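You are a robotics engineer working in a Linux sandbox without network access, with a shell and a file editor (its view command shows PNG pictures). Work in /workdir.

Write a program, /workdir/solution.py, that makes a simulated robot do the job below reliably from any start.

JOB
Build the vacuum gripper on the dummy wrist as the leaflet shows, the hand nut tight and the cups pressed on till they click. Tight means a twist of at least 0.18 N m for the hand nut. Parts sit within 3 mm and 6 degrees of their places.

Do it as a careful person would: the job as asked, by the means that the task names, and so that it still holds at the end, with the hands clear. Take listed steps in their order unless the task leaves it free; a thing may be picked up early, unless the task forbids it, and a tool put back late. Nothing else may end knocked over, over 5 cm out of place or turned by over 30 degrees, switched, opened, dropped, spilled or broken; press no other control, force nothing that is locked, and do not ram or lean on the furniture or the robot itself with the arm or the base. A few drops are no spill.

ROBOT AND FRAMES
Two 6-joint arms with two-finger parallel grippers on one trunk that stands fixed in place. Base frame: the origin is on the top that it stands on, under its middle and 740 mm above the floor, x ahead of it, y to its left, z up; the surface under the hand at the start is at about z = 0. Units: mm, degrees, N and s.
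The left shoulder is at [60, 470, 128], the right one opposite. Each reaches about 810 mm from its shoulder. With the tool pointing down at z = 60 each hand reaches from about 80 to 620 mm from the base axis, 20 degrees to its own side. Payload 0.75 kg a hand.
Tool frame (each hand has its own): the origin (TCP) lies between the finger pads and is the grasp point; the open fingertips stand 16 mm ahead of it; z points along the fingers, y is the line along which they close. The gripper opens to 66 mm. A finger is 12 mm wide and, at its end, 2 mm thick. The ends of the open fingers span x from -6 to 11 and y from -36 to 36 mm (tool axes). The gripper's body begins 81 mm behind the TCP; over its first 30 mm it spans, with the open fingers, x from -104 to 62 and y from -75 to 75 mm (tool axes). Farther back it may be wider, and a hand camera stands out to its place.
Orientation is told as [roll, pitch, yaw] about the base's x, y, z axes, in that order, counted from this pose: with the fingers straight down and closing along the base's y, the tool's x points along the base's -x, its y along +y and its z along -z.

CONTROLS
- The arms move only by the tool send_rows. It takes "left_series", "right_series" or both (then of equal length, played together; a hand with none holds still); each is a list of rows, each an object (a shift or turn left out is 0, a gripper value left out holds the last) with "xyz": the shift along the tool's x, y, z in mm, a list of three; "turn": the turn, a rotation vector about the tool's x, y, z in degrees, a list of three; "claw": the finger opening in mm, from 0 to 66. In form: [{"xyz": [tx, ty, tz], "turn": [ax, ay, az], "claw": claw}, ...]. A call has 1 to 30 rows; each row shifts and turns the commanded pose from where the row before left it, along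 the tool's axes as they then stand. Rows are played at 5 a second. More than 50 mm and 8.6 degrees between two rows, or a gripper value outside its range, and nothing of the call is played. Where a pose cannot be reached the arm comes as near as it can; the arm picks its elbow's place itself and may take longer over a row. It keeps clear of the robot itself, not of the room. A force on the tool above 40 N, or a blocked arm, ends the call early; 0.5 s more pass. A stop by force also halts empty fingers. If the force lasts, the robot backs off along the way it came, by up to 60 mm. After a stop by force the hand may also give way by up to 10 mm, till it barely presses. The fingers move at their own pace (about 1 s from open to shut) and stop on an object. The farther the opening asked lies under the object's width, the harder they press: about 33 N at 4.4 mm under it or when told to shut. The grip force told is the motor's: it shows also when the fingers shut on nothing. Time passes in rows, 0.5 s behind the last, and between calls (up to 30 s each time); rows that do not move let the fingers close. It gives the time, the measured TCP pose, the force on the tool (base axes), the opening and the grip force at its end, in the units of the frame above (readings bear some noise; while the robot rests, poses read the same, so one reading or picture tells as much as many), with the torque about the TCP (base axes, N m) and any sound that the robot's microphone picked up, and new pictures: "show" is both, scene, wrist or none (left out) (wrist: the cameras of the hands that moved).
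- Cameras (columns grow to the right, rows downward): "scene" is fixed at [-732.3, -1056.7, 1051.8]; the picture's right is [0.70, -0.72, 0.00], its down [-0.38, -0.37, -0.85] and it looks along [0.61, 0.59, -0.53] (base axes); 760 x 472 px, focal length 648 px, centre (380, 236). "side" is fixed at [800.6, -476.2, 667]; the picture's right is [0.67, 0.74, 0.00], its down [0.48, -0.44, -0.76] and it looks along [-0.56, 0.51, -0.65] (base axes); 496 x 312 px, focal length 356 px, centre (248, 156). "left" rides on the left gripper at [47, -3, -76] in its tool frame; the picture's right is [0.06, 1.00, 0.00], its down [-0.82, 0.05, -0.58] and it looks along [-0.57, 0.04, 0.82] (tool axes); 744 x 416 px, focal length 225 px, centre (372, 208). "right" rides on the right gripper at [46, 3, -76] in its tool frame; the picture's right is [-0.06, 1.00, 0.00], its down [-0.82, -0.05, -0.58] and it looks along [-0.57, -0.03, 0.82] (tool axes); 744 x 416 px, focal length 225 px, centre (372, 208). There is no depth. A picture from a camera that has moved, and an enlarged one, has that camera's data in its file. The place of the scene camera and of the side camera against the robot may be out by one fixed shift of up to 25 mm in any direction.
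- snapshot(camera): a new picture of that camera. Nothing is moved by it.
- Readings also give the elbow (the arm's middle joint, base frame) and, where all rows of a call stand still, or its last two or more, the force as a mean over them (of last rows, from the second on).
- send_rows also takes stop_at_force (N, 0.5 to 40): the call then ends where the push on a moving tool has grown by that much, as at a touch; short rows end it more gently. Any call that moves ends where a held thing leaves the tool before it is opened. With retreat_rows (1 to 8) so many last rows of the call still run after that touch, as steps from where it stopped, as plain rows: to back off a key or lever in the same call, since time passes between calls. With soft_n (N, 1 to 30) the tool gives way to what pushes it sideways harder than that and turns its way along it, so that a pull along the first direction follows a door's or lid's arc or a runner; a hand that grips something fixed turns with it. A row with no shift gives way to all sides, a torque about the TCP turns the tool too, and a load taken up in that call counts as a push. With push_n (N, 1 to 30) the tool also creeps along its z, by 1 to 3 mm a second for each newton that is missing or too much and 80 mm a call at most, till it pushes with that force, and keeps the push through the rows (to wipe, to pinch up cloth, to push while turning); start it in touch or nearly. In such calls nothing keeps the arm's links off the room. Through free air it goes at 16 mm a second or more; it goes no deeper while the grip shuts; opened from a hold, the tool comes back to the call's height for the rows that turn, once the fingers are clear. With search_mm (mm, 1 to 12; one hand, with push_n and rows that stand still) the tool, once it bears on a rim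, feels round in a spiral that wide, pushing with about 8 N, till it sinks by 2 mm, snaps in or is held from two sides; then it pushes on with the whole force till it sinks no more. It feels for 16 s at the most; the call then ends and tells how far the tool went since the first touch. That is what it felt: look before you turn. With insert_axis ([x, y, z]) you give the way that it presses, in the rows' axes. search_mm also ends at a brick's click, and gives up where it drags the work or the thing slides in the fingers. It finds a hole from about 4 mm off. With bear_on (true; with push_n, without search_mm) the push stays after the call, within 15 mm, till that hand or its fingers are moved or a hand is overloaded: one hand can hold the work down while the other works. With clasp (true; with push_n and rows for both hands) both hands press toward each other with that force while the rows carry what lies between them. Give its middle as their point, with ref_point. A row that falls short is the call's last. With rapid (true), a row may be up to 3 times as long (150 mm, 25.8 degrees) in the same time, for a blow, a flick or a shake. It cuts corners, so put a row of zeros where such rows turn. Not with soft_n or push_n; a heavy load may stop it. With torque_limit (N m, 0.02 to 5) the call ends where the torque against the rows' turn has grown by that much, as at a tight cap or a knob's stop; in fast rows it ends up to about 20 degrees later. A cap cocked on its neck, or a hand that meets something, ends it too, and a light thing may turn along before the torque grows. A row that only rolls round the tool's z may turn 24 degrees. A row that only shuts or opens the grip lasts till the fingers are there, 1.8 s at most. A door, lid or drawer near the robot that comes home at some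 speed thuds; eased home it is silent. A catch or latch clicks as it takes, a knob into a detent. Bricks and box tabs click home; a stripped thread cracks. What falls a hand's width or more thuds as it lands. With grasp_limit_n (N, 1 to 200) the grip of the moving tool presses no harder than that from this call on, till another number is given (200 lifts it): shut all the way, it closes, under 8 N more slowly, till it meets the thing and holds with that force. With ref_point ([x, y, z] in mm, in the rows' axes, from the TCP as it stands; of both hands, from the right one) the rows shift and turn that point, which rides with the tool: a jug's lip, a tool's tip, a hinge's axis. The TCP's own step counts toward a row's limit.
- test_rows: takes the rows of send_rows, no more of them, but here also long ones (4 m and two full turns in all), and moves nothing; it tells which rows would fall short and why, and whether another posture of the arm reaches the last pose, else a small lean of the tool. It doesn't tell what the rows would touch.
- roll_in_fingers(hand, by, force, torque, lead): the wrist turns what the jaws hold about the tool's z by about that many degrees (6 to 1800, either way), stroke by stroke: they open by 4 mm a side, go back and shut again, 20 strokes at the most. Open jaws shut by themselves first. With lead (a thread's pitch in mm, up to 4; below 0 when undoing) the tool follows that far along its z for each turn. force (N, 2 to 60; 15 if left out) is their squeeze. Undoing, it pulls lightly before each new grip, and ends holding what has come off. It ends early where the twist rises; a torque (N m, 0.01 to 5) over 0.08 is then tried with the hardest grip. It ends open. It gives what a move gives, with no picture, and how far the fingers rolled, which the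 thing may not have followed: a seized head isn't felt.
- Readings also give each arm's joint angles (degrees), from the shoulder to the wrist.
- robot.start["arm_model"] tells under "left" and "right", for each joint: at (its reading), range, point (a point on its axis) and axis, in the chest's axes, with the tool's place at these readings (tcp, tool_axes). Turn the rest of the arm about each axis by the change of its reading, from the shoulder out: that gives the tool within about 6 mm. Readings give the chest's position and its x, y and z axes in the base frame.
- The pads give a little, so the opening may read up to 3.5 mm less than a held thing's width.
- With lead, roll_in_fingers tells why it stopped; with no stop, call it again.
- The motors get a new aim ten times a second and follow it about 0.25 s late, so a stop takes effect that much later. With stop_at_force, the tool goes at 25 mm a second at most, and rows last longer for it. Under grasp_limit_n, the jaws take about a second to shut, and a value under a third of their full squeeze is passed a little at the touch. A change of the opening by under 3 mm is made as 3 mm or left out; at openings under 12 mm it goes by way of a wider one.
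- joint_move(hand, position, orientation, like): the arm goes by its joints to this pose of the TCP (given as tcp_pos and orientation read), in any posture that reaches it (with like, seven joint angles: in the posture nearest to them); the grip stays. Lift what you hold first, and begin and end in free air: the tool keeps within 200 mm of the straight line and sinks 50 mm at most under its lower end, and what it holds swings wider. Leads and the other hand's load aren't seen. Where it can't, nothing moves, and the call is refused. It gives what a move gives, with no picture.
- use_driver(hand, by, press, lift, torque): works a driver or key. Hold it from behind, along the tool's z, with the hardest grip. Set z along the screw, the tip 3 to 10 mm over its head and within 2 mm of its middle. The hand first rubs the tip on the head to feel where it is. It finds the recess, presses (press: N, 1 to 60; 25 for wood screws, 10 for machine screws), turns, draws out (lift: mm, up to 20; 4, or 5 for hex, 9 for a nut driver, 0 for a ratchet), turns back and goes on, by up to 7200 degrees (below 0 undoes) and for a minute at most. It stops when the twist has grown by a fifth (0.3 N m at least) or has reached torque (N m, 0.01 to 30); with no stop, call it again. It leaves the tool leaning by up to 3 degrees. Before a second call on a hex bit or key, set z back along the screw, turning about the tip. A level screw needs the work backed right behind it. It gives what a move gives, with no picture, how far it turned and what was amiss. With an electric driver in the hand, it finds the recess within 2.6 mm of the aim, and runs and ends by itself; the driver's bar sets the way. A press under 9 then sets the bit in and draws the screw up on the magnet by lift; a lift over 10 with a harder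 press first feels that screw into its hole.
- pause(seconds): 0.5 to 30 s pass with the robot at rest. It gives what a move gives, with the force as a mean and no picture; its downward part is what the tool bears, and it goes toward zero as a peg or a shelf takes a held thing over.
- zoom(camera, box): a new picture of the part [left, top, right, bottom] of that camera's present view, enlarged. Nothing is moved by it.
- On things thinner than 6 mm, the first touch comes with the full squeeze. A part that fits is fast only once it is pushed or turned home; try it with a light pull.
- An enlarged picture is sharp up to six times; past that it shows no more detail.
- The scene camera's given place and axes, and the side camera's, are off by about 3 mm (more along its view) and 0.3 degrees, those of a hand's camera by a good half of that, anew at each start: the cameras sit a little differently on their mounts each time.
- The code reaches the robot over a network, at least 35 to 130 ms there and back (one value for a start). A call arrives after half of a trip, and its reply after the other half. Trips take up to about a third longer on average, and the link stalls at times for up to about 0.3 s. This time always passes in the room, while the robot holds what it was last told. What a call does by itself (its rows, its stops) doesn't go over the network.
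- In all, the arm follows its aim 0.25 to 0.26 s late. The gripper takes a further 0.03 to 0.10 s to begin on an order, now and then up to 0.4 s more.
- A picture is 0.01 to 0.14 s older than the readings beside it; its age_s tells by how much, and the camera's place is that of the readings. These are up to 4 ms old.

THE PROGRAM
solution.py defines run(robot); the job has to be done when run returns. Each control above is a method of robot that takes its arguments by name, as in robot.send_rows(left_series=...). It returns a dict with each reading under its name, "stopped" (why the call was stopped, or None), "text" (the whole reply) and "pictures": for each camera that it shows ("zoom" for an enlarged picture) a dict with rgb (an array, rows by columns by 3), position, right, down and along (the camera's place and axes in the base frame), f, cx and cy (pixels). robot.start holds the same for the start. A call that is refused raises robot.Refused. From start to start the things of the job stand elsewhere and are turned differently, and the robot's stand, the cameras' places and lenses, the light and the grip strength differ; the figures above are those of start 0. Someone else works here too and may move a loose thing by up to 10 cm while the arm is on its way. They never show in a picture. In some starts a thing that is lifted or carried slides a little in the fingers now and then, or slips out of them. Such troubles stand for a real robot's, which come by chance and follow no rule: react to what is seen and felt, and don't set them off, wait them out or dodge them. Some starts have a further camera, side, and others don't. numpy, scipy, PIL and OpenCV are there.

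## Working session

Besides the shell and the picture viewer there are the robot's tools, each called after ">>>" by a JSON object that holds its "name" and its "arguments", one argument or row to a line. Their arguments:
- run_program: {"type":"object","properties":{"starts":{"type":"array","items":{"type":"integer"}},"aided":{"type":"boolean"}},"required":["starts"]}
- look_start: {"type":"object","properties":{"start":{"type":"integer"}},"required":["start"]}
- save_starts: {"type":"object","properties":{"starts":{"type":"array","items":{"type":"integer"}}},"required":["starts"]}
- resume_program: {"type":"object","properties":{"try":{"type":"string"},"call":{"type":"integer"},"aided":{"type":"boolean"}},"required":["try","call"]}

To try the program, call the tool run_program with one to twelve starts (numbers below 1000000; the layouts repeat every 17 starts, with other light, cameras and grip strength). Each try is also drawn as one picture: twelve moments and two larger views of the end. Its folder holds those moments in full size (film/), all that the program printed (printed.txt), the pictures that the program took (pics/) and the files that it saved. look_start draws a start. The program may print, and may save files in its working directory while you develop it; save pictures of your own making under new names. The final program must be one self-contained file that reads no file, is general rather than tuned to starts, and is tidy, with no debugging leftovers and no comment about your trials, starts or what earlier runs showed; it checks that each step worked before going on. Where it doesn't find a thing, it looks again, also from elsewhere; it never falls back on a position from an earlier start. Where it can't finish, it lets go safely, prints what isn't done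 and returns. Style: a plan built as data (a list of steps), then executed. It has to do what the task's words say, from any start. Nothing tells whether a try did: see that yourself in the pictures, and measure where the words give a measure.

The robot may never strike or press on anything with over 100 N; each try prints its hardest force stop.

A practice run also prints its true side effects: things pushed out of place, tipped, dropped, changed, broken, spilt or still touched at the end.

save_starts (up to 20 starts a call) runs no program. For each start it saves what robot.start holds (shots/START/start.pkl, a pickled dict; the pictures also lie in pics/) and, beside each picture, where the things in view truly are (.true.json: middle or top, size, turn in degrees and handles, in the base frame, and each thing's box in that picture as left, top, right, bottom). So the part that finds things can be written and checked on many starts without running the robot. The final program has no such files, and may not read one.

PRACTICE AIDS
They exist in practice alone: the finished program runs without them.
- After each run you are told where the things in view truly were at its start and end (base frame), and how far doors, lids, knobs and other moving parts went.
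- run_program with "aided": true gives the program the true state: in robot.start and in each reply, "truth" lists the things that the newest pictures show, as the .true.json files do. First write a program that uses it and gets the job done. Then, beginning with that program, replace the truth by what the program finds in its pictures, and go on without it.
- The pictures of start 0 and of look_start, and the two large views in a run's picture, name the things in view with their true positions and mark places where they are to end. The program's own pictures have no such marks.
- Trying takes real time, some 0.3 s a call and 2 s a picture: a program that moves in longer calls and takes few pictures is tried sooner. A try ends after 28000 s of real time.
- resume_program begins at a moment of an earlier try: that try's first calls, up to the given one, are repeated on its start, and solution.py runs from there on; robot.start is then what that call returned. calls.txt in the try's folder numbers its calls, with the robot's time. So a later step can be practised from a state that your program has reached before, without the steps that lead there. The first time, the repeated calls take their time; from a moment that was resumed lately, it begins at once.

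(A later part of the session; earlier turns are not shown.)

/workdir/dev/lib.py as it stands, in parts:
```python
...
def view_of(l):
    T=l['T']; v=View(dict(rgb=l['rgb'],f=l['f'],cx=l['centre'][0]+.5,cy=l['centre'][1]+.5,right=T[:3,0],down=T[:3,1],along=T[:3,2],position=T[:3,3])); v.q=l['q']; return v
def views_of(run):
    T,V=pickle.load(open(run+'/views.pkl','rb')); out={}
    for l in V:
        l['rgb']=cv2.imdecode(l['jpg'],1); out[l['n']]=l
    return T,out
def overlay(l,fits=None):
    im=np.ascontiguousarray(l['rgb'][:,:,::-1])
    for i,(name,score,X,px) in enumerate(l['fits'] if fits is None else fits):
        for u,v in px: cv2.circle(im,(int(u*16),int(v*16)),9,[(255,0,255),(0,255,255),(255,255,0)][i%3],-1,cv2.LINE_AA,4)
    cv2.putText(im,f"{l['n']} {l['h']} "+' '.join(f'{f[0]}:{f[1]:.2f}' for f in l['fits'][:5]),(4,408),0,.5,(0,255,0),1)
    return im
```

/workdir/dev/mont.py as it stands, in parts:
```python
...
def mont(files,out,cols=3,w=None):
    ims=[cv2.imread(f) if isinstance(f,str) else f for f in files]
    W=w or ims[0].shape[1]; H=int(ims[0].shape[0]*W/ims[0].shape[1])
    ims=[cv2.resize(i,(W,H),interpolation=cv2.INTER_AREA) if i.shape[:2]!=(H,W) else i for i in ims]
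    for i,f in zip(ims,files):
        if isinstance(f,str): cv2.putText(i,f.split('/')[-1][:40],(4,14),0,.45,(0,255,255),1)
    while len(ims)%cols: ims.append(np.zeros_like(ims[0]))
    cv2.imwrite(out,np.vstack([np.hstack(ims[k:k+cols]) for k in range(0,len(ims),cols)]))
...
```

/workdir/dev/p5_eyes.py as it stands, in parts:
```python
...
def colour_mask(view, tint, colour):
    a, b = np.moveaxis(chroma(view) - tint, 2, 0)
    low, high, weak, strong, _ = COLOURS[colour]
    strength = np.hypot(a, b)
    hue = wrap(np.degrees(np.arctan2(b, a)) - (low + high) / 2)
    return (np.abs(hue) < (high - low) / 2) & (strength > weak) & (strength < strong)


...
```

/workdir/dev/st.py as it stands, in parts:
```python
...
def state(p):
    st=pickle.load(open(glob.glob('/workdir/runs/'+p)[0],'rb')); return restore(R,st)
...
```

>>> {"name": "run_program", "arguments": {
  "starts": [210,211,212,213,214,215,216,218]
}}

```text
start 210: the program ran to its end; ended at 705 s after 498 calls; force stops 0; side effects: none; picture: runs/033_start210/film.png
truly, at the start (base frame, mm): wrist adapter middle [393.0, -172.0, 8.0], turned -69.0 degrees; vacuum manifold middle [322.0, 44.0, 11.0], turned -74.0 degrees; cup stem middle [95.0, -229.0, 26.0], turned 163.0 degrees; cup stem middle [155.0, -176.0, 26.0], turned -22.0 degrees; cup stem middle [229.0, -483.0, 26.0], turned 57.0 degrees; cup stem middle [226.0, -411.0, 26.0], turned 157.0 degrees; clamp strip middle [203.0, 238.0, 18.0], turned -80.0 degrees; hand nut middle [94.0, 210.0, 9.0], turned 48.0 degrees; suction cup middle [391.0, -292.0, 12.0], turned 90.0 degrees; suction cup middle [228.0, -363.0, 12.0], turned -5.0 degrees; suction cup middle [113.0, -107.0, 12.0], turned -12.0 degrees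; suction cup middle [221.0, -226.0, 12.0], turned 144.0 degrees; stem holder middle [305.0, -355.0, 9.0], turned -90.0 degrees; leaflet middle [572.0, -163.0, 133.0], turned -96.0 degrees; strip rest middle [203.0, 238.0, 7.0], turned -80.0 degrees
truly, at the end (base frame, mm): wrist adapter middle [255.0, -120.0, 50.0], turned -90.0 degrees; vacuum manifold middle [255.0, -120.0, 69.0], turned -89.0 degrees; cup stem middle [254.0, -73.0, 93.0], turned 139.0 degrees; cup stem middle [254.0, -33.0, 93.0], turned -44.0 degrees; cup stem middle [256.0, -207.0, 93.0], turned 77.0 degrees; cup stem middle [256.0, -167.0, 93.0], turned -134.0 degrees; clamp strip middle [256.0, -121.0, 88.0], turned 91.0 degrees; hand nut middle [255.0, -120.0, 101.0], turned 121.0 degrees; suction cup middle [256.0, -207.0, 122.0], turned 135.0 degrees; suction cup middle [254.0, -33.0, 122.0], turned 24.0 degrees; suction cup middle [254.0, -73.0, 122.0], turned 4.0 degrees; suction cup middle [256.0, -167.0, 122.0], turned 145.0 degrees; stem holder middle [305.0, -355.0, 9.0], turned -90.0 degrees; strip rest middle [203.0, 238.0, 7.0], turned -80.0 degrees; leaflet middle [572.0, -163.0, 133.0], turned -96.0 degrees
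[498] The vacuum gripper is built.

start 211: the program ran to its end; ended at 804 s after 513 calls; force stops 0; side effects: none; picture: runs/033_start211/film.png
truly, at the start (base frame, mm): wrist adapter middle [145.0, 56.0, 8.0], turned -27.0 degrees; vacuum manifold middle [434.0, 299.0, 11.0], turned -44.0 degrees; cup stem middle [342.0, -5.0, 26.0], turned 90.0 degrees; cup stem middle [147.0, -58.0, 26.0], turned -47.0 degrees; cup stem middle [113.0, -340.0, 26.0], turned -161.0 degrees; cup stem middle [85.0, -91.0, 26.0], turned 75.0 degrees; clamp strip middle [208.0, 279.0, 18.0], turned -79.0 degrees; hand nut middle [235.0, 137.0, 9.0], turned -102.0 degrees; suction cup middle [399.0, -20.0, 12.0], turned -152.0 degrees; suction cup middle [382.0, -226.0, 12.0], turned -109.0 degrees; suction cup middle [399.0, -398.0, 12.0], turned -22.0 degrees; suction cup middle [219.0, -287.0, 12.0], turned 117.0 degrees; leaflet middle [561.0, -49.0, 133.0], turned -97.0 degrees; stem holder middle [305.0, -305.0, 9.0], turned -90.0 degrees; strip rest middle [208.0, 279.0, 7.0], turned -79.0 degrees
truly, at the end (base frame, mm): wrist adapter middle [255.0, -70.0, 50.0], turned -89.0 degrees; vacuum manifold middle [255.0, -70.0, 69.0], turned -90.0 degrees; cup stem middle [255.0, -117.0, 93.0], turned 105.0 degrees; cup stem middle [255.0, 17.0, 93.0], turned -68.0 degrees; cup stem middle [255.0, -157.0, 93.0], turned -119.0 degrees; cup stem middle [256.0, -23.0, 93.0], turned 46.0 degrees; clamp strip middle [256.0, -71.0, 88.0], turned 90.0 degrees; hand nut middle [255.0, -70.0, 101.0], turned -31.0 degrees; suction cup middle [255.0, -157.0, 122.0], turned -107.0 degrees; suction cup middle [255.0, -117.0, 122.0], turned -95.0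 degrees; suction cup middle [256.0, -23.0, 122.0], turned 55.0 degrees; suction cup middle [255.0, 17.0, 122.0], turned 132.0 degrees; stem holder middle [305.0, -305.0, 9.0], turned -90.0 degrees; strip rest middle [208.0, 279.0, 7.0], turned -79.0 degrees
[72] fit the adapter: the adapter is no longer where it was
[513] The vacuum gripper is built.

start 212: the program ran to its end; ended at 961 s after 594 calls; force stops 0; side effects: none; picture: runs/033_start212/film.png
truly, at the start (base frame, mm): wrist adapter middle [393.0, 96.0, 8.0], turned 96.0 degrees; vacuum manifold middle [442.0, 294.0, 11.0], turned -97.0 degrees; cup stem middle [318.0, 137.0, 26.0], turned 136.0 degrees; cup stem middle [294.0, -259.0, 26.0], turned -90.0 degrees; cup stem middle [469.0, 24.0, 26.0], turned -24.0 degrees; cup stem middle [199.0, -106.0, 26.0], turned 62.0 degrees; clamp strip middle [139.0, 239.0, 18.0], turned -65.0 degrees; hand nut middle [356.0, -96.0, 9.0], turned -99.0 degrees; suction cup middle [202.0, -319.0, 12.0], turned -87.0 degrees; suction cup middle [331.0, -425.0, 12.0], turned -117.0 degrees; suction cup middle [198.0, -448.0, 12.0], turned -34.0 degrees; suction cup middle [286.0, -123.0, 12.0], turned -103.0 degrees; stem holder middle [355.0, -255.0, 9.0], turned -90.0 degrees; strip rest middle [139.0, 239.0, 7.0], turned -65.0 degrees; leaflet middle [622.0, -37.0, 133.0], turned -82.0 degrees
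truly, at the end (base frame, mm): wrist adapter middle [305.0, -20.0, 50.0], turned 90.0 degrees; vacuum manifold middle [305.0, -20.0, 69.0], turned -90.0 degrees; cup stem middle [306.0, 66.0, 93.0], turned 104.0 degrees; cup stem middle [306.0, 26.0, 93.0], turned -75.0 degrees; cup stem middle [306.0, -107.0, 93.0], turned -15.0 degrees; cup stem middle [306.0, -67.0, 93.0], turned 48.0 degrees; clamp strip middle [306.0, -20.0, 88.0], turned -90.0 degrees; hand nut middle [305.0, -20.0, 101.0], turned -56.0 degrees; suction cup middle [306.0, 66.0, 122.0], turned -71.0 degrees; suction cup middle [306.0, 26.0, 122.0], turned 139.0 degrees; suction cup middle [306.0, -107.0, 122.0], turned 42.0 degrees; suction cup middle [306.0, -67.0, 122.0], turned -115.0 degrees; stem holder middle [355.0, -255.0, 9.0], turned -90.0 degrees; strip rest middle [139.0, 240.0, 7.0], turned -65.0 degrees
[234] fit the stem at -87 mm: the stem was not gripped
[594] The vacuum gripper is built.

start 213: the program ran to its end; ended at 832 s after 593 calls; force stops 0; side effects: none; picture: runs/033_start213/film.png
truly, at the start (base frame, mm): wrist adapter middle [102.0, 24.0, 8.0], turned -162.0 degrees; vacuum manifold middle [323.0, 257.0, 11.0], turned -100.0 degrees; cup stem middle [283.0, -78.0, 26.0], turned -34.0 degrees; cup stem middle [368.0, -298.0, 26.0], turned -45.0 degrees; cup stem middle [166.0, 124.0, 26.0], turned 25.0 degrees; cup stem middle [125.0, -265.0, 26.0], turned -23.0 degrees; clamp strip middle [164.0, 263.0, 18.0], turned -56.0 degrees; hand nut middle [369.0, 95.0, 9.0], turned 14.0 degrees; suction cup middle [220.0, -208.0, 12.0], turned -27.0 degrees; suction cup middle [361.0, 27.0, 12.0], turned -103.0 degrees; suction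 cup middle [391.0, -37.0, 12.0], turned -145.0 degrees; suction cup middle [386.0, -386.0, 12.0], turned -65.0 degrees; leaflet middle [580.0, 29.0, 133.0], turned -103.0 degrees; stem holder middle [305.0, -205.0, 9.0], turned -90.0 degrees; strip rest middle [164.0, 263.0, 7.0], turned -56.0 degrees
truly, at the end (base frame, mm): wrist adapter middle [255.0, 30.0, 50.0], turned 90.0 degrees; vacuum manifold middle [255.0, 30.0, 69.0], turned -89.0 degrees; cup stem middle [254.0, 77.0, 93.0], turned -16.0 degrees; cup stem middle [255.0, -16.0, 93.0], turned -14.0 degrees; cup stem middle [256.0, -56.0, 93.0], turned -38.0 degrees; clamp strip middle [254.0, 31.0, 88.0], turned -89.0 degrees; hand nut middle [255.0, 30.0, 101.0], turned 120.0 degrees; suction cup middle [254.0, 77.0, 122.0], turned 19.0 degrees; suction cup middle [254.0, 118.0, 122.0], turned -116.0 degrees; suction cup middle [256.0, -56.0, 122.0], turned -100.0 degrees; suction cup middle [255.0, -16.0, 122.0], turned -19.0 degrees; strip rest middle [164.0, 263.0, 7.0], turned -56.0 degrees; stem holder middle [305.0, -205.0, 9.0], turned -90.0 degrees
[89] fit the adapter: the adapter is no longer where it was
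[593] The vacuum gripper is built.

start 214: the program ran to its end; ended at 1027 s after 733 calls; force stops 0; side effects: none; picture: runs/033_start214/film.png
truly, at the start (base frame, mm): wrist adapter middle [73.0, 321.0, 8.0], turned -12.0 degrees; vacuum manifold middle [361.0, 285.0, 11.0], turned -91.0 degrees; cup stem middle [224.0, 123.0, 26.0], turned -7.0 degrees; cup stem middle [254.0, -125.0, 26.0], turned 72.0 degrees; cup stem middle [389.0, -336.0, 26.0], turned -28.0 degrees; cup stem middle [61.0, -315.0, 26.0], turned -175.0 degrees; clamp strip middle [258.0, 307.0, 18.0], turned -89.0 degrees; hand nut middle [186.0, -40.0, 9.0], turned -109.0 degrees; suction cup middle [275.0, 104.0, 12.0], turned 10.0 degrees; suction cup middle [389.0, -224.0, 12.0], turned -56.0 degrees; suction cup middle [185.0, -215.0, 12.0], turned -130.0 degrees; suction cup middle [179.0, -441.0, 12.0], turned -36.0 degrees; leaflet middle [554.0, 17.0, 133.0], turned -85.0 degrees; strip rest middle [258.0, 307.0, 7.0], turned -89.0 degrees; stem holder middle [305.0, -255.0, 9.0], turned -90.0 degrees
truly, at the end (base frame, mm): wrist adapter middle [255.0, -20.0, 50.0], turned -90.0 degrees; vacuum manifold middle [255.0, -20.0, 69.0], turned -91.0 degrees; cup stem middle [257.0, 66.0, 93.0], turned -16.0 degrees; cup stem middle [256.0, 27.0, 93.0], turned 89.0 degrees; cup stem middle [254.0, -67.0, 93.0], turned 16.0 degrees; cup stem middle [254.0, -107.0, 93.0], turned 173.0 degrees; clamp strip middle [256.0, -21.0, 88.0], turned 89.0 degrees; hand nut middle [255.0, -20.0, 101.0], turned 53.0 degrees; suction cup middle [257.0, 66.0, 122.0], turned -24.0 degrees; suction cup middle [256.0, 27.0, 122.0], turned -12.0 degrees;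 suction cup middle [254.0, -67.0, 122.0], turned -159.0 degrees; suction cup middle [179.0, -441.0, 12.0], turned -36.0 degrees; strip rest middle [258.0, 307.0, 7.0], turned -89.0 degrees; stem holder middle [305.0, -255.0, 9.0], turned -90.0 degrees
[298] fit the clamp strip: the clamp strip is no longer where it was
[336] fit the clamp strip: the clamp strip cannot be reached
[566] fit the cup at -87 mm: the cup cannot be reached
[600] fit the cup at -87 mm: the cup cannot be reached
[631] fit the cup at -87 mm: the cup cannot be reached
[665] fit the cup at -87 mm: the cup cannot be reached
[696] fit the cup at -87 mm: the cup cannot be reached
[730] fit the cup at -87 mm: the cup cannot be reached
[733] Not done: fit the cup at -87 mm

start 215: the program ran to its end; ended at 926 s after 559 calls; force stops 0; side effects: none; picture: runs/033_start215/film.png
truly, at the start (base frame, mm): wrist adapter middle [126.0, 142.0, 8.0], turned 12.0 degrees; vacuum manifold middle [334.0, 162.0, 11.0], turned -108.0 degrees; cup stem middle [187.0, -219.0, 26.0], turned -34.0 degrees; cup stem middle [195.0, -319.0, 26.0], turned 16.0 degrees; cup stem middle [214.0, 28.0, 26.0], turned -12.0 degrees; cup stem middle [247.0, -517.0, 26.0], turned -80.0 degrees; clamp strip middle [173.0, 288.0, 18.0], turned -66.0 degrees; hand nut middle [354.0, -50.0, 9.0], turned -28.0 degrees; suction cup middle [146.0, -99.0, 12.0], turned 100.0 degrees; suction cup middle [378.0, -133.0, 12.0], turned -60.0 degrees; suction cup middle [292.0, -178.0, 12.0], turned 60.0 degrees; suction cup middle [182.0, -424.0, 12.0], turned -75.0 degrees; stem holder middle [305.0, -305.0, 9.0], turned -90.0 degrees; leaflet middle [576.0, -119.0, 133.0], turned -93.0 degrees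; strip rest middle [173.0, 288.0, 7.0], turned -66.0 degrees
truly, at the end (base frame, mm): wrist adapter middle [255.0, -70.0, 50.0], turned -91.0 degrees; vacuum manifold middle [255.0, -70.0, 69.0], turned 89.0 degrees; cup stem middle [254.0, -116.0, 93.0], turned -35.0 degrees; cup stem middle [256.0, -22.0, 93.0], turned 44.0 degrees; cup stem middle [253.0, -156.0, 93.0], turned 104.0 degrees; cup stem middle [256.0, 18.0, 93.0], turned -15.0 degrees; clamp strip middle [255.0, -70.0, 88.0], turned -91.0 degrees; hand nut middle [255.0, -70.0, 101.0], turned 128.0 degrees; suction cup middle [254.0, -116.0, 122.0], turned 70.0 degrees; suction cup middle [256.0, -22.0, 122.0], turned -14.0 degrees; suction cup middle [256.0, 18.0, 122.0], turned 16.0 degrees; suction cup middle [253.0, -156.0, 122.0], turned -60.0 degrees; stem holder middle [305.0, -305.0, 9.0], turned -90.0 degrees; strip rest middle [174.0, 288.0, 7.0], turned -66.0 degrees
[74] clear the site: the stem was not gripped
[86] clear the site: the cup is no longer where it was
[114] fit the adapter: the adapter is no longer where it was
[264] fit the stem at -87 mm: the stem was not gripped
[559] The vacuum gripper is built.

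start 216: the program ran to its end; ended at 711 s after 497 calls; force stops 0; side effects: none; picture: runs/033_start216/film.png
truly, at the start (base frame, mm): wrist adapter middle [404.0, 80.0, 8.0], turned 115.0 degrees; vacuum manifold middle [382.0, 307.0, 11.0], turned 58.0 degrees; cup stem middle [386.0, -152.0, 26.0], turned -136.0 degrees; cup stem middle [513.0, -277.0, 26.0], turned -54.0 degrees; cup stem middle [90.0, -151.0, 26.0], turned -172.0 degrees; cup stem middle [411.0, -91.0, 26.0], turned -36.0 degrees; clamp strip middle [265.0, 315.0, 18.0], turned -90.0 degrees; hand nut middle [136.0, 193.0, 9.0], turned -120.0 degrees; suction cup middle [208.0, -68.0, 12.0], turned 176.0 degrees; suction cup middle [292.0, 80.0, 12.0], turned 138.0 degrees; suction cup middle [446.0, -278.0, 12.0], turned -32.0 degrees; suction cup middle [236.0, -357.0, 12.0], turned 70.0 degrees; leaflet middle [584.0, 1.0, 133.0], turned -86.0 degrees; stem holder middle [355.0, -255.0, 9.0], turned -90.0 degrees; strip rest middle [265.0, 315.0, 7.0], turned -90.0 degrees
truly, at the end (base frame, mm): wrist adapter middle [305.0, -20.0, 50.0], turned 90.0 degrees; vacuum manifold middle [305.0, -20.0, 69.0], turned -90.0 degrees; cup stem middle [305.0, 27.0, 93.0], turned -121.0 degrees; cup stem middle [305.0, -107.0, 93.0], turned -13.0 degrees; cup stem middle [304.0, 67.0, 93.0], turned -165.0 degrees; cup stem middle [305.0, -67.0, 93.0], turned -17.0 degrees; clamp strip middle [305.0, -21.0, 88.0], turned -90.0 degrees; hand nut middle [305.0, -20.0, 101.0], turned 16.0 degrees; suction cup middle [305.0, 27.0, 122.0], turned -123.0 degrees; suction cup middle [304.0, 67.0, 122.0], turned 141.0 degrees; suction cup middle [305.0, -107.0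, 122.0], turned 59.0 degrees; suction cup middle [305.0, -67.0, 122.0], turned 102.0 degrees; strip rest middle [265.0, 315.0, 7.0], turned -90.0 degrees; stem holder middle [355.0, -255.0, 9.0], turned -90.0 degrees
[497] The vacuum gripper is built.

start 218: the program ran to its end; ended at 737 s after 504 calls; force stops 0; side effects: none; picture: runs/033_start218/film.png
truly, at the start (base frame, mm): wrist adapter middle [287.0, -211.0, 8.0], turned -141.0 degrees; vacuum manifold middle [285.0, 127.0, 11.0], turned 111.0 degrees; cup stem middle [339.0, -47.0, 26.0], turned 110.0 degrees; cup stem middle [335.0, -326.0, 26.0], turned 32.0 degrees; cup stem middle [130.0, -363.0, 26.0], turned -156.0 degrees; cup stem middle [182.0, -278.0, 26.0], turned -89.0 degrees; clamp strip middle [136.0, 206.0, 18.0], turned -100.0 degrees; hand nut middle [13.0, -207.0, 9.0], turned -162.0 degrees; suction cup middle [187.0, 11.0, 12.0], turned -108.0 degrees; suction cup middle [285.0, -57.0, 12.0], turned -73.0 degrees; suction cup middle [91.0, -190.0, 12.0], turned -104.0 degrees; suction cup middle [83.0, -131.0, 12.0], turned -118.0 degrees; leaflet middle [518.0, -188.0, 133.0], turned -103.0 degrees; stem holder middle [255.0, -355.0, 9.0], turned -90.0 degrees; strip rest middle [136.0, 206.0, 7.0], turned -100.0 degrees
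truly, at the end (base frame, mm): wrist adapter middle [205.0, -120.0, 50.0], turned -90.0 degrees; vacuum manifold middle [205.0, -120.0, 69.0], turned 91.0 degrees; cup stem middle [204.0, -33.0, 93.0], turned 106.0 degrees; cup stem middle [206.0, -167.0, 93.0], turned 46.0 degrees; cup stem middle [207.0, -207.0, 93.0], turned -77.0 degrees; cup stem middle [204.0, -73.0, 93.0], turned -75.0 degrees; clamp strip middle [205.0, -121.0, 88.0], turned 91.0 degrees; hand nut middle [205.0, -120.0, 101.0], turned -62.0 degrees; suction cup middle [206.0, -167.0, 122.0], turned -84.0 degrees; suction cup middle [207.0, -207.0, 122.0], turned 48.0 degrees; suction cup middle [204.0, -73.0, 122.0], turned -102.0 degrees; suction cup middle [204.0, -33.0, 122.0], turned -116.0 degrees; stem holder middle [255.0, -355.0, 9.0], turned -90.0 degrees; strip rest middle [137.0, 206.0, 7.0], turned -100.0 degrees; leaflet middle [518.0, -188.0, 133.0], turned -103.0 degrees
[504] The vacuum gripper is built.
```

```bash
cd /workdir; g(){ grep -n "^\[$2\] PRINT" runs/$1/log.txt | head -1 | cut -d: -f1 | { read n; sed -n "$((n-$3)),$((n+$4))p" runs/$1/log.txt | grep -v 'obs .* ok' | sed 's/ sd .*//; s/ lag .*gap/ gap/; s/  */ /g' | cut -c1-190; }; echo; }; g 033_start212 234 6 12; g 033_start215 74 6 10; g 033_start215 86 7 6; g 033_start215 264 6 10; g 033_start214 298 14 5; g 033_start211 72 7 3; g 033_start213 89 7 3;  g 033_start215 114 7 3
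```

```text
[225] fit stem score 0.84 n 189 (307.9 -63.9 69.2 | 90.5 tilt 0.5) moved [ 0.8 -1.5 0.6 -0.3 -0.4 -0.1]
[225] STATE stem-87
[225] TAKE stem left slant 20 20 cost 1.1 room 19.0 (472.1 31.9 -1.1 | 0.1 tilt 0.4) q [-47. 43. 64. 1. 53. -3.] [-75. 18. 106. 0. 35. -0.]
[229] fit stem score 0.88 n 215 (470.2 28.5 -1.0 | -0.6 tilt 0.2) moved [-1.8 -3.4 0.2 -0.4 0. -0.7]
[233] settled in 1 off [-0.13 1.49 -3.08 0.04 0.16 -0.37] F [-1.9 1.9 1. ] gap 23.6
[234] PRINT fit the stem at -87 mm: the stem was not gripped
[240] fit stem score 0.76 n 203 (470.7 29.6 -0.8 | -0.1 tilt 0.1) moved [-0.6 -1.1 -0.8 0. -0.1 -0.1]
[240] fit stem score 0.13 n 261 (463.5 31.7 13.0 | 176.3 tilt 96.7) moved [-3.7 4.1 13.3 -1.8 -2.3 0.4]
[240] TAKE stem right slant 28 28 cost 1.7 room 26.0 (470.7 29.6 -0.8 | -0.1 tilt 0.1) q [52. 48. 56. -4. 48. 9.] [ 73. 10. 122. 2. 20. -3.]
[244] fit stem score 0.91 n 220 (469.6 30.2 -0.9 | 0.1 tilt 0.5) moved [-1. 0.6 -0.1 0.3 -0.4 0.2]
[247] settled in 0 off [-1.22 -0.85 -0.92 0.09 -0.03 -0.07] F [1.3 0.5 2.3] gap 23.6
[249] gap 8.5
[252] fit stem score 0.84 n 169 (180.1 -57.9 32.2 | 75.6 tilt 0.6) moved [ 0. 0.4 1.5 0.1 -0.7 0.2]
[254] settled in 0 off [ 0.12 0.31 4.71 -0.25 0.08 0.04] F [-0.2 -0.1 1. ] gap 8.5
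[257] lowered 2(0.0,1.3) 2(0.3,2.8) 2(0.9,5.0) F [-2.2 -6.7 15.2] tilt 1.4
[261] fit stem score 0.90 n 219 (182.4 -55.5 1.6 | -0.3 tilt 0.5) moved [ 1.2 -1. 1.6 0.5 0. -0.3]

[66] fit stem holder score 0.29 n 304 (509.9 627.6 -20.6 | 3.9 tilt 2.9) moved [-48.4 12.4 -20.6 -0.7 2.8 4.3]
[66] STATE clear_the_site
[66] TAKE stem right slant 0 0 cost 0.1 room 33.4 (218.0 32.3 -2.4 | -0.0 tilt 0.4) q [73. 40. 66. -0. 73. -2.] [79. 39. 68. 0. 73. 4.]
[70] fit stem score 0.85 n 191 (217.6 31.9 1.5 | 0.0 tilt 0.5) moved [-0.3 -0.3 3.9 0.3 0.3 0. ]
[73] settled in 0 off [ 0.76 -0.8 -2.21 -0.37 -0.01 -0.05] F [-0.4 -2. 1.2] gap 23.8
[74] PRINT clear the site: the stem was not gripped
[80] fit stem score 0.77 n 200 (217.1 27.1 -1.0 | -0.1 tilt 0.1) moved [ 1.2 0.4 -1. -0. 0.1 -0.1]
[80] fit stem score 0.16 n 262 (220.2 22.0 16.5 | -70.0 tilt 96.4) moved [ -9.4 -8.5 26.6 -107.2 -1.9 -14.7]
[80] TAKE cup right slant 1 0 cost 0.1 room 16.7 (299.3 -174.7 -0.9 | 0.0 tilt 1.1) q [ 51. 16. 111. -1. 53. 7.] [ 78. 3. 129. 0. 48. 3.]
[83] fit cup score 0.00 n 103 (314.0 -180.8 2.4 | -1.9 tilt 7.2) moved [14.7 -6.1 3. -2. -5.8 -2.1]
[86] fit cup score 0.86 n 104 (223.2 -159.8 -1.5 | -0.1 tilt 0.5) moved [ 0. -3. -1.5 -0. 0.5 -0.1]
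[86] fit cup score 0.10 n 157 (230.0 -157.4 14.6 | 87.8 tilt 79.3) moved [ -0.5 -0.3 18.9 -89.9 -2.6 14.3]
[86] fit cup score 0.35 n 177 (223.3 -156.5 31.0 | -179.8 tilt 179.2) moved [-0.2 0.3 -7. 0.1 0.8 -0.2]
[86] PRINT clear the site: the cup is no longer where it was
[87] TAKE cup right slant 0 0 cost 0.3 room 23.7 (223.2 -159.8 -1.5 | -0.1 tilt 0.5) q [ 62. 12. 117. 1. 52. -43.] [ 78. 3. 129. 0. 48. 3.]
[90] fit cup score 0.87 n 104 (223.4 -158.9 -0.8 | -0.1 tilt 0.6) moved [ 0.2 0.9 0.7 -0.5 -0.4 -0. ]

[80] fit stem score 0.77 n 200 (217.1 27.1 -1.0 | -0.1 tilt 0.1) moved [ 1.2 0.4 -1. -0. 0.1 -0.1]
[80] fit stem score 0.16 n 262 (220.2 22.0 16.5 | -70.0 tilt 96.4) moved [ -9.4 -8.5 26.6 -107.2 -1.9 -14.7]
[80] TAKE cup right slant 1 0 cost 0.1 room 16.7 (299.3 -174.7 -0.9 | 0.0 tilt 1.1) q [ 51. 16. 111. -1. 53. 7.] [ 78. 3. 129. 0. 48. 3.]
[83] fit cup score 0.00 n 103 (314.0 -180.8 2.4 | -1.9 tilt 7.2) moved [14.7 -6.1 3. -2. -5.8 -2.1]
[86] fit cup score 0.86 n 104 (223.2 -159.8 -1.5 | -0.1 tilt 0.5) moved [ 0. -3. -1.5 -0. 0.5 -0.1]
[86] fit cup score 0.10 n 157 (230.0 -157.4 14.6 | 87.8 tilt 79.3) moved [ -0.5 -0.3 18.9 -89.9 -2.6 14.3]
[86] fit cup score 0.35 n 177 (223.3 -156.5 31.0 | -179.8 tilt 179.2) moved [-0.2 0.3 -7. 0.1 0.8 -0.2]
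[86] PRINT clear the site: the cup is no longer where it was
[87] TAKE cup right slant 0 0 cost 0.3 room 23.7 (223.2 -159.8 -1.5 | -0.1 tilt 0.5) q [ 62. 12. 117. 1. 52. -43.] [ 78. 3. 129. 0. 48. 3.]
[90] fit cup score 0.87 n 104 (223.4 -158.9 -0.8 | -0.1 tilt 0.6) moved [ 0.2 0.9 0.7 -0.5 -0.4 -0. ]
[93] settled in 0 off [ 0.09 -0.17 -0.74 -0.14 -0.05 0.14] F [-0.4 0.2 2. ] gap 44.3
[95] gap 16.9
[97] fit cup score 0.38 n 54 (121.5 -180.6 32.2 | 74.4 tilt 1.9) moved [-1. -3.6 1.3 -1.6 1.2 -0.8]

[257] fit stem score 0.83 n 190 (260.9 -112.5 69.3 | 90.5 tilt 0.3) moved [ 0.3 -0.3 0.7 -0.2 -0.2 -0. ]
[257] STATE stem-87
[257] TAKE stem right slant 20 20 cost 2.3 room 13.3 (217.1 27.1 -1.0 | -0.1 tilt 0.1) q [ 80. 37. 75. -22. 66. 88.] [79. 27. 92. -2. 41. 6.]
[260] fit stem score 0.90 n 216 (220.2 29.6 0.0 | 0.4 tilt 0.7) moved [ 3.2 2.4 1. 0.2 -0.8 0.4]
[263] settled in 0 off [-0.23 -0.66 -0.75 -0.31 0.1 -0.02] F [ 0.2 -1.5 1. ] gap 24.5
[264] PRINT fit the stem at -87 mm: the stem was not gripped
[270] fit stem score 0.79 n 202 (216.3 28.6 -0.2 | -0.0 tilt 0.3) moved [-0.4 -1.1 -0.2 0.1 0.3 -0. ]
[270] fit stem score 0.11 n 245 (209.8 34.6 10.7 | 164.1 tilt 96.4) moved [-1.9 0.7 16.4 18.4 -2.6 2.2]
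[270] TAKE stem left slant 28 28 cost 4.2 room 10.4 (216.3 28.6 -0.2 | -0.0 tilt 0.3) q [-81. 23. 101. 34. 49. 92.] [-82. 43. 67. 11. 97. 22.]
[275] fit stem score 0.83 n 194 (218.7 29.3 -0.2 | -0.2 tilt 1.9) moved [ 2.4 0.7 0.1 1.4 -1.4 -0.2]
[278] settled in 0 off [ 0.98 0.5 -0.04 -0.06 0.09 -0.13] F [ 0.4 -0.9 1.9] gap 23.8
[280] gap 8.5
[283] fit stem score 0.82 n 70 (162.3 40.4 31.5 | -104.7 tilt 0.1) moved [-1. -0.3 0.9 0.3 -0.3 0. ]
[285] settled in 0 off [ 0.22 -0.19 5.79 -0.16 -0.02 0.13] F [ 0.8 -1.4 1.3] gap 8.5
[289] lowered 3(0.2,-0.4) -1(0.7,-0.5) -1(0.8,-0.5) -1(0.9,-0.7) F [-0.8 -3.6 14.8] tilt 0.6

[269] fit stem score 0.84 n 190 (140.4 -140.7 -1.0 | 0.1 tilt 0.3) moved [ 0.1 0.6 -1.4 0.3 -0.2 0. ]
[272] settled in 0 off [-0.74 -0.44 -0.79 -0.15 0.01 0.27] F [0.4 0.5 1.3] gap 23.6
[274] gap 8.7
[276] fit stem score 0.77 n 86 (256.4 -109.9 97.5 | 59.3 tilt 0.2) moved [1.5 1. 1.1 0.2 0. 0.3]
[277] fit build score 0.89 n 152 (255.5 -25.1 0.3 | 89.5 tilt 0.2) moved [-1. 1.1 0.3 0.2 0.1 0.2]
[284] settled in 3 off [-0.49 -1.25 12.98 -0.3 0.27 -0.14] F [-0.3 -1.9 0.2] gap 8.7
[290] lowered 9(-0.3,0.9) 6(-0.4,0.9) 2(-0.3,0.7) -1(-0.4,0.6) -3(-0.2,0.8) -3(0.5,1.4) F [-1.4 -3.6 13.9] tilt 0.7
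[294] fit stem score 0.83 n 174 (254.0 -110.4 69.1 | 89.5 tilt 0.2) moved [ 0.7 1.7 0.5 -0.1 -0.2 0.2]
[294] STATE clamp_strip
[294] TAKE clamp strip left slant 5 0 cost 6.1 room 12.0 (260.6 292.2 20.4 | 90.3 tilt 5.0) q [-44. -6. 137. 4. 45. 43.] [-68. 39. 56. 0. 85. 22.]
[298] fit clamp strip score 0.91 n 175 (261.9 302.7 14.4 | 90.9 tilt 3.5) moved [10.7 -0.9 -5.9 1.4 -1.1 0.5]
[298] PRINT fit the clamp strip: the clamp strip is no longer where it was
[302] fit stem score 0.54 n 42 (259.2 -200.6 -16.0 | 0.8 tilt 3.0) moved [ -1.9 17.5 -16. 2.7 1.3 0.8]
[302] fit stem score 0.53 n 59 (265.2 -207.0 5.0 | 90.3 tilt 100.7) moved [ 2. 25.3 28. 87.5 1.2 15.3]
[303] fit clamp strip score 0.21 n 245 (315.2 -358.5 10.9 | 127.4 tilt 1.5) moved [-1.5 30.7 -3.1 1.1 -1. 1. ]
[303] fit clamp strip score 0.25 n 260 (313.7 -377.0 -6.7 | 123.5 tilt 1.9) moved [ 3.5 34.5 -6.7 1.5 -1.3 -2.9]
[304] fit hand nut score 0.90 n 153 (185.1 -45.0 -0.2 | 0.0 tilt 0.2) moved [ 0.5 2.5 -0.2 -0.1 0.1 0. ]

[53] fit cup score 0.49 n 110 (425.6 -419.2 20.4 | 133.9 tilt 79.7) moved [ -5.5 -12. 24.7 -132.3 -1.2 21.3]
[53] fit cup score 0.23 n 162 (416.3 -408.8 24.1 | -179.8 tilt 179.4) moved [-1.9 -0.9 -0.1 -0.5 0.3 -0.2]
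[64] STATE clear_the_site
[64] STATE adapter
[64] TAKE adapter right slant 0 0 cost 7.2 room 36.5 (154.9 54.7 -1.1 | 153.2 tilt 0.4) q [ 80. 43. 64. 0. 73. -73.] [ 63. 24. 90. 0. 67. -27.]
[69] fit adapter score 0.00 n 174 (147.7 69.1 4.0 | 159.5 tilt 6.2) moved [12.9 -9.5 5.2 -3.3 -5.3 6.2]
[72] fit adapter score 0.88 n 222 (147.7 130.1 2.1 | 157.5 tilt 1.3) moved [ 0.4 -2.2 2.1 0.8 1.7 157.5]
[72] PRINT fit the adapter: the adapter is no longer where it was
[73] TAKE adapter left slant 10 10 cost 9.7 room 44.0 (147.7 130.1 2.1 | 157.5 tilt 1.3) q [-80. 8. 123. 11. 43. -65.] [-68. 44. 54. -4. 72. 23.]
[77] fit adapter score 0.93 n 185 (146.2 127.5 1.3 | 157.7 tilt 0.5) moved [ 0.4 2.9 -0.9 -1. 0.7 0.2]

[78] settled in 0 off [ 0.06 0.18 3.86 -0.04 0.05 -0.19] F [0.5 2.2 1.4] gap 8.7
[81] lowered 0(-0.4,0.1) 0(0.8,1.9) -1(1.3,4.2) F [-0.1 -0.7 15. ] tilt 1.2
[85] fit stem score 0.83 n 191 (180.2 -99.0 0.8 | -0.1 tilt 0.1) moved [-0.9 -3.4 0.8 0.1 -0. 0. ]
[85] STATE adapter
[85] TAKE adapter right slant 28 28 cost 12.1 room 21.8 (104.7 24.2 -0.4 | 18.5 tilt 0.2) q [ 76. 46. 63. 23. 87. -127.] [ 64. 26. 91. 19. 40. -39.]
[89] fit adapter score 0.34 n 185 (103.6 22.8 -0.3 | 18.6 tilt 0.2) moved [-1.5 -1. 0.1 -0.1 0.1 0.1]
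[89] PRINT fit the adapter: the adapter is no longer where it was
[94] fit adapter score 0.84 n 222 (102.5 22.3 -1.6 | 18.5 tilt 0.2) moved [-0. 0.7 -1.6 -0.2 0.1 18.5]
[109] TAKE adapter left slant 10 10 cost 14.4 room 4.9 (102.5 22.3 -1.6 | 18.5 tilt 0.2) q [-80. 26. 95. -12. 57. -92.] [-68. 36. 68. 4. 84. 21.]
[112] fit adapter score 0.92 n 185 (105.8 23.4 -0.5 | 18.6 tilt 0.5) moved [ 3.4 0. 1.1 0.1 -0.6 0.1]

[102] lowered 1(-0.2,-0.2) -0(-0.3,-0.7) -0(-0.2,-0.2) F [ -2.4 -10.5 34.9] tilt 0.4
[106] fit cup score 0.87 n 103 (118.5 -180.7 -0.0 | -0.0 tilt 0.4) moved [-1.3 -1. -0. 0.1 0.4 0. ]
[106] STATE adapter
[106] TAKE adapter left slant 10 10 cost 9.2 room 39.1 (127.9 143.2 -0.1 | 12.4 tilt 1.0) q [-73. 9. 122. -13. 49. 104.] [-68. 42. 58. -4. 71. 22.]
[111] fit adapter score 0.52 n 185 (129.5 141.9 1.4 | 12.6 tilt 0.5) moved [ 1.3 -1.7 1.5 0.7 -0.1 0.2]
[114] fit adapter score 0.93 n 191 (128.5 142.5 1.9 | 12.4 tilt 0.7) moved [-1.1 1.7 1.9 0.7 0. 12.4]
[114] PRINT fit the adapter: the adapter is no longer where it was
[115] TAKE adapter left slant 10 10 cost 9.2 room 49.5 (128.5 142.5 1.9 | 12.4 tilt 0.7) q [ -84. 10. 120. 13. 52. -104.] [-68. 42. 58. -4. 71. 22.]
[118] fit adapter score 0.93 n 185 (127.9 143.0 0.3 | 12.5 tilt 0.4) moved [-0.5 0.6 -1.6 -0.4 -0.2 0.1]
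```

```bash
cd /workdir; sed -n '232,236p' runs/033_start212/calls.txt; sed -n '72,76p' runs/033_start215/calls.txt; sed -n '246,250p' runs/033_start212/calls.txt; cat > dev/y8.py <<'E'
from dev.st import *
ims=[]
for run,n,st in(('033_start213',89,'adapter'),('033_start215',111,'adapter'),('033_start214',298,'clamp_strip')):
    T,V=views_of('runs/'+run); l=V[n]; ims.append(overlay(l)); job=state(run+'/state_'+st+'.pkl'); v=view_of(l)
    ims.append(cv2.cvtColor(colour_mask(v,job.tint[l['h']],'orange').astype(np.uint8)*255,cv2.COLOR_GRAY2BGR))
T,V=views_of('runs/033_start214')
for n,l in V.items():
    if any(f[0]=='clamp strip' and f[1]>0.55 for f in l['fits']) and n<340 and n!=298: ims.append(overlay(l))
mont(ims[:12],'pics/a.png',3,500)
E
dev/py dev/y8.py; grep "fit clamp strip score 0.[6-9]" runs/033_start214/log.txt | cut -c1-140 | head
```

```text
232 349.3 s send_rows
233 350.3 s send_rows
234 351.4 s send_rows
235 352.2 s joint_move
236 353.2 s send_rows
72 115.6 s send_rows
73 116.4 s send_rows
74 117.4 s send_rows
75 118.2 s joint_move
76 119.2 s send_rows
246 385.3 s send_rows
247 386.6 s send_rows
248 387.6 s send_rows
249 389.4 s send_rows
250 396.1 s send_rows
[50]    fit clamp strip score 0.89 n 221 (260.6 292.2 20.4 | 90.3 tilt 5.0) moved [15.6  4.4  6.4 -5.   0.7  4. ] sd [0.17 1.85 1.31 0.26 0.
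[50]    fit clamp strip score 0.92 n 218 (261.2 302.6 12.8 | 90.5 tilt 0.5) moved [ 7.8  5.2 12.8  0.5  0.1  4. ] sd [0.17 1.79 1.27 0.26 0.
[298]    fit clamp strip score 0.91 n 175 (261.9 302.7 14.4 | 90.9 tilt 3.5) moved [10.7 -0.9 -5.9  1.4 -1.1  0.5] sd [0.08 0.11 0.28 0.22 1
[310]    fit clamp strip score 0.82 n 346 (259.5 302.3 13.9 | 90.6 tilt 0.6) moved [-3.1  2.1 -0.1  0.5 -0.2  3.7] sd [0.09 0.15 0.63 0.33 0
[310]    fit clamp strip score 0.86 n 346 (259.6 302.7 12.8 | 90.6 tilt 1.3) moved [-7.   3.6 12.8  1.2 -0.6  3.8] sd [0.18 0.2  0.62 0.35 0
[342]    fit clamp strip score 0.92 n 191 (259.4 302.8 13.6 | 90.8 tilt 0.4) moved [ 0.5  0.1 -0.3 -0.2  0.4  0.3] sd [0.06 0.1  0.25 0.17 1
[350]    fit clamp strip score 0.84 n 170 (203.3 -24.4 139.6 | -90.8 tilt 0.4) moved [-0.  -0.6  1.1 -0.1 -0.4  0. ] sd [0.09 0.06 0.19 0.84
[372]    fit clamp strip score 0.90 n 146 (257.8 -25.1 85.6 | 89.2 tilt 0.6) moved [-1.2 -1.   1.5 -0.5 -0.4  0.2] sd [0.14 0.11 0.28 1.61 0
```

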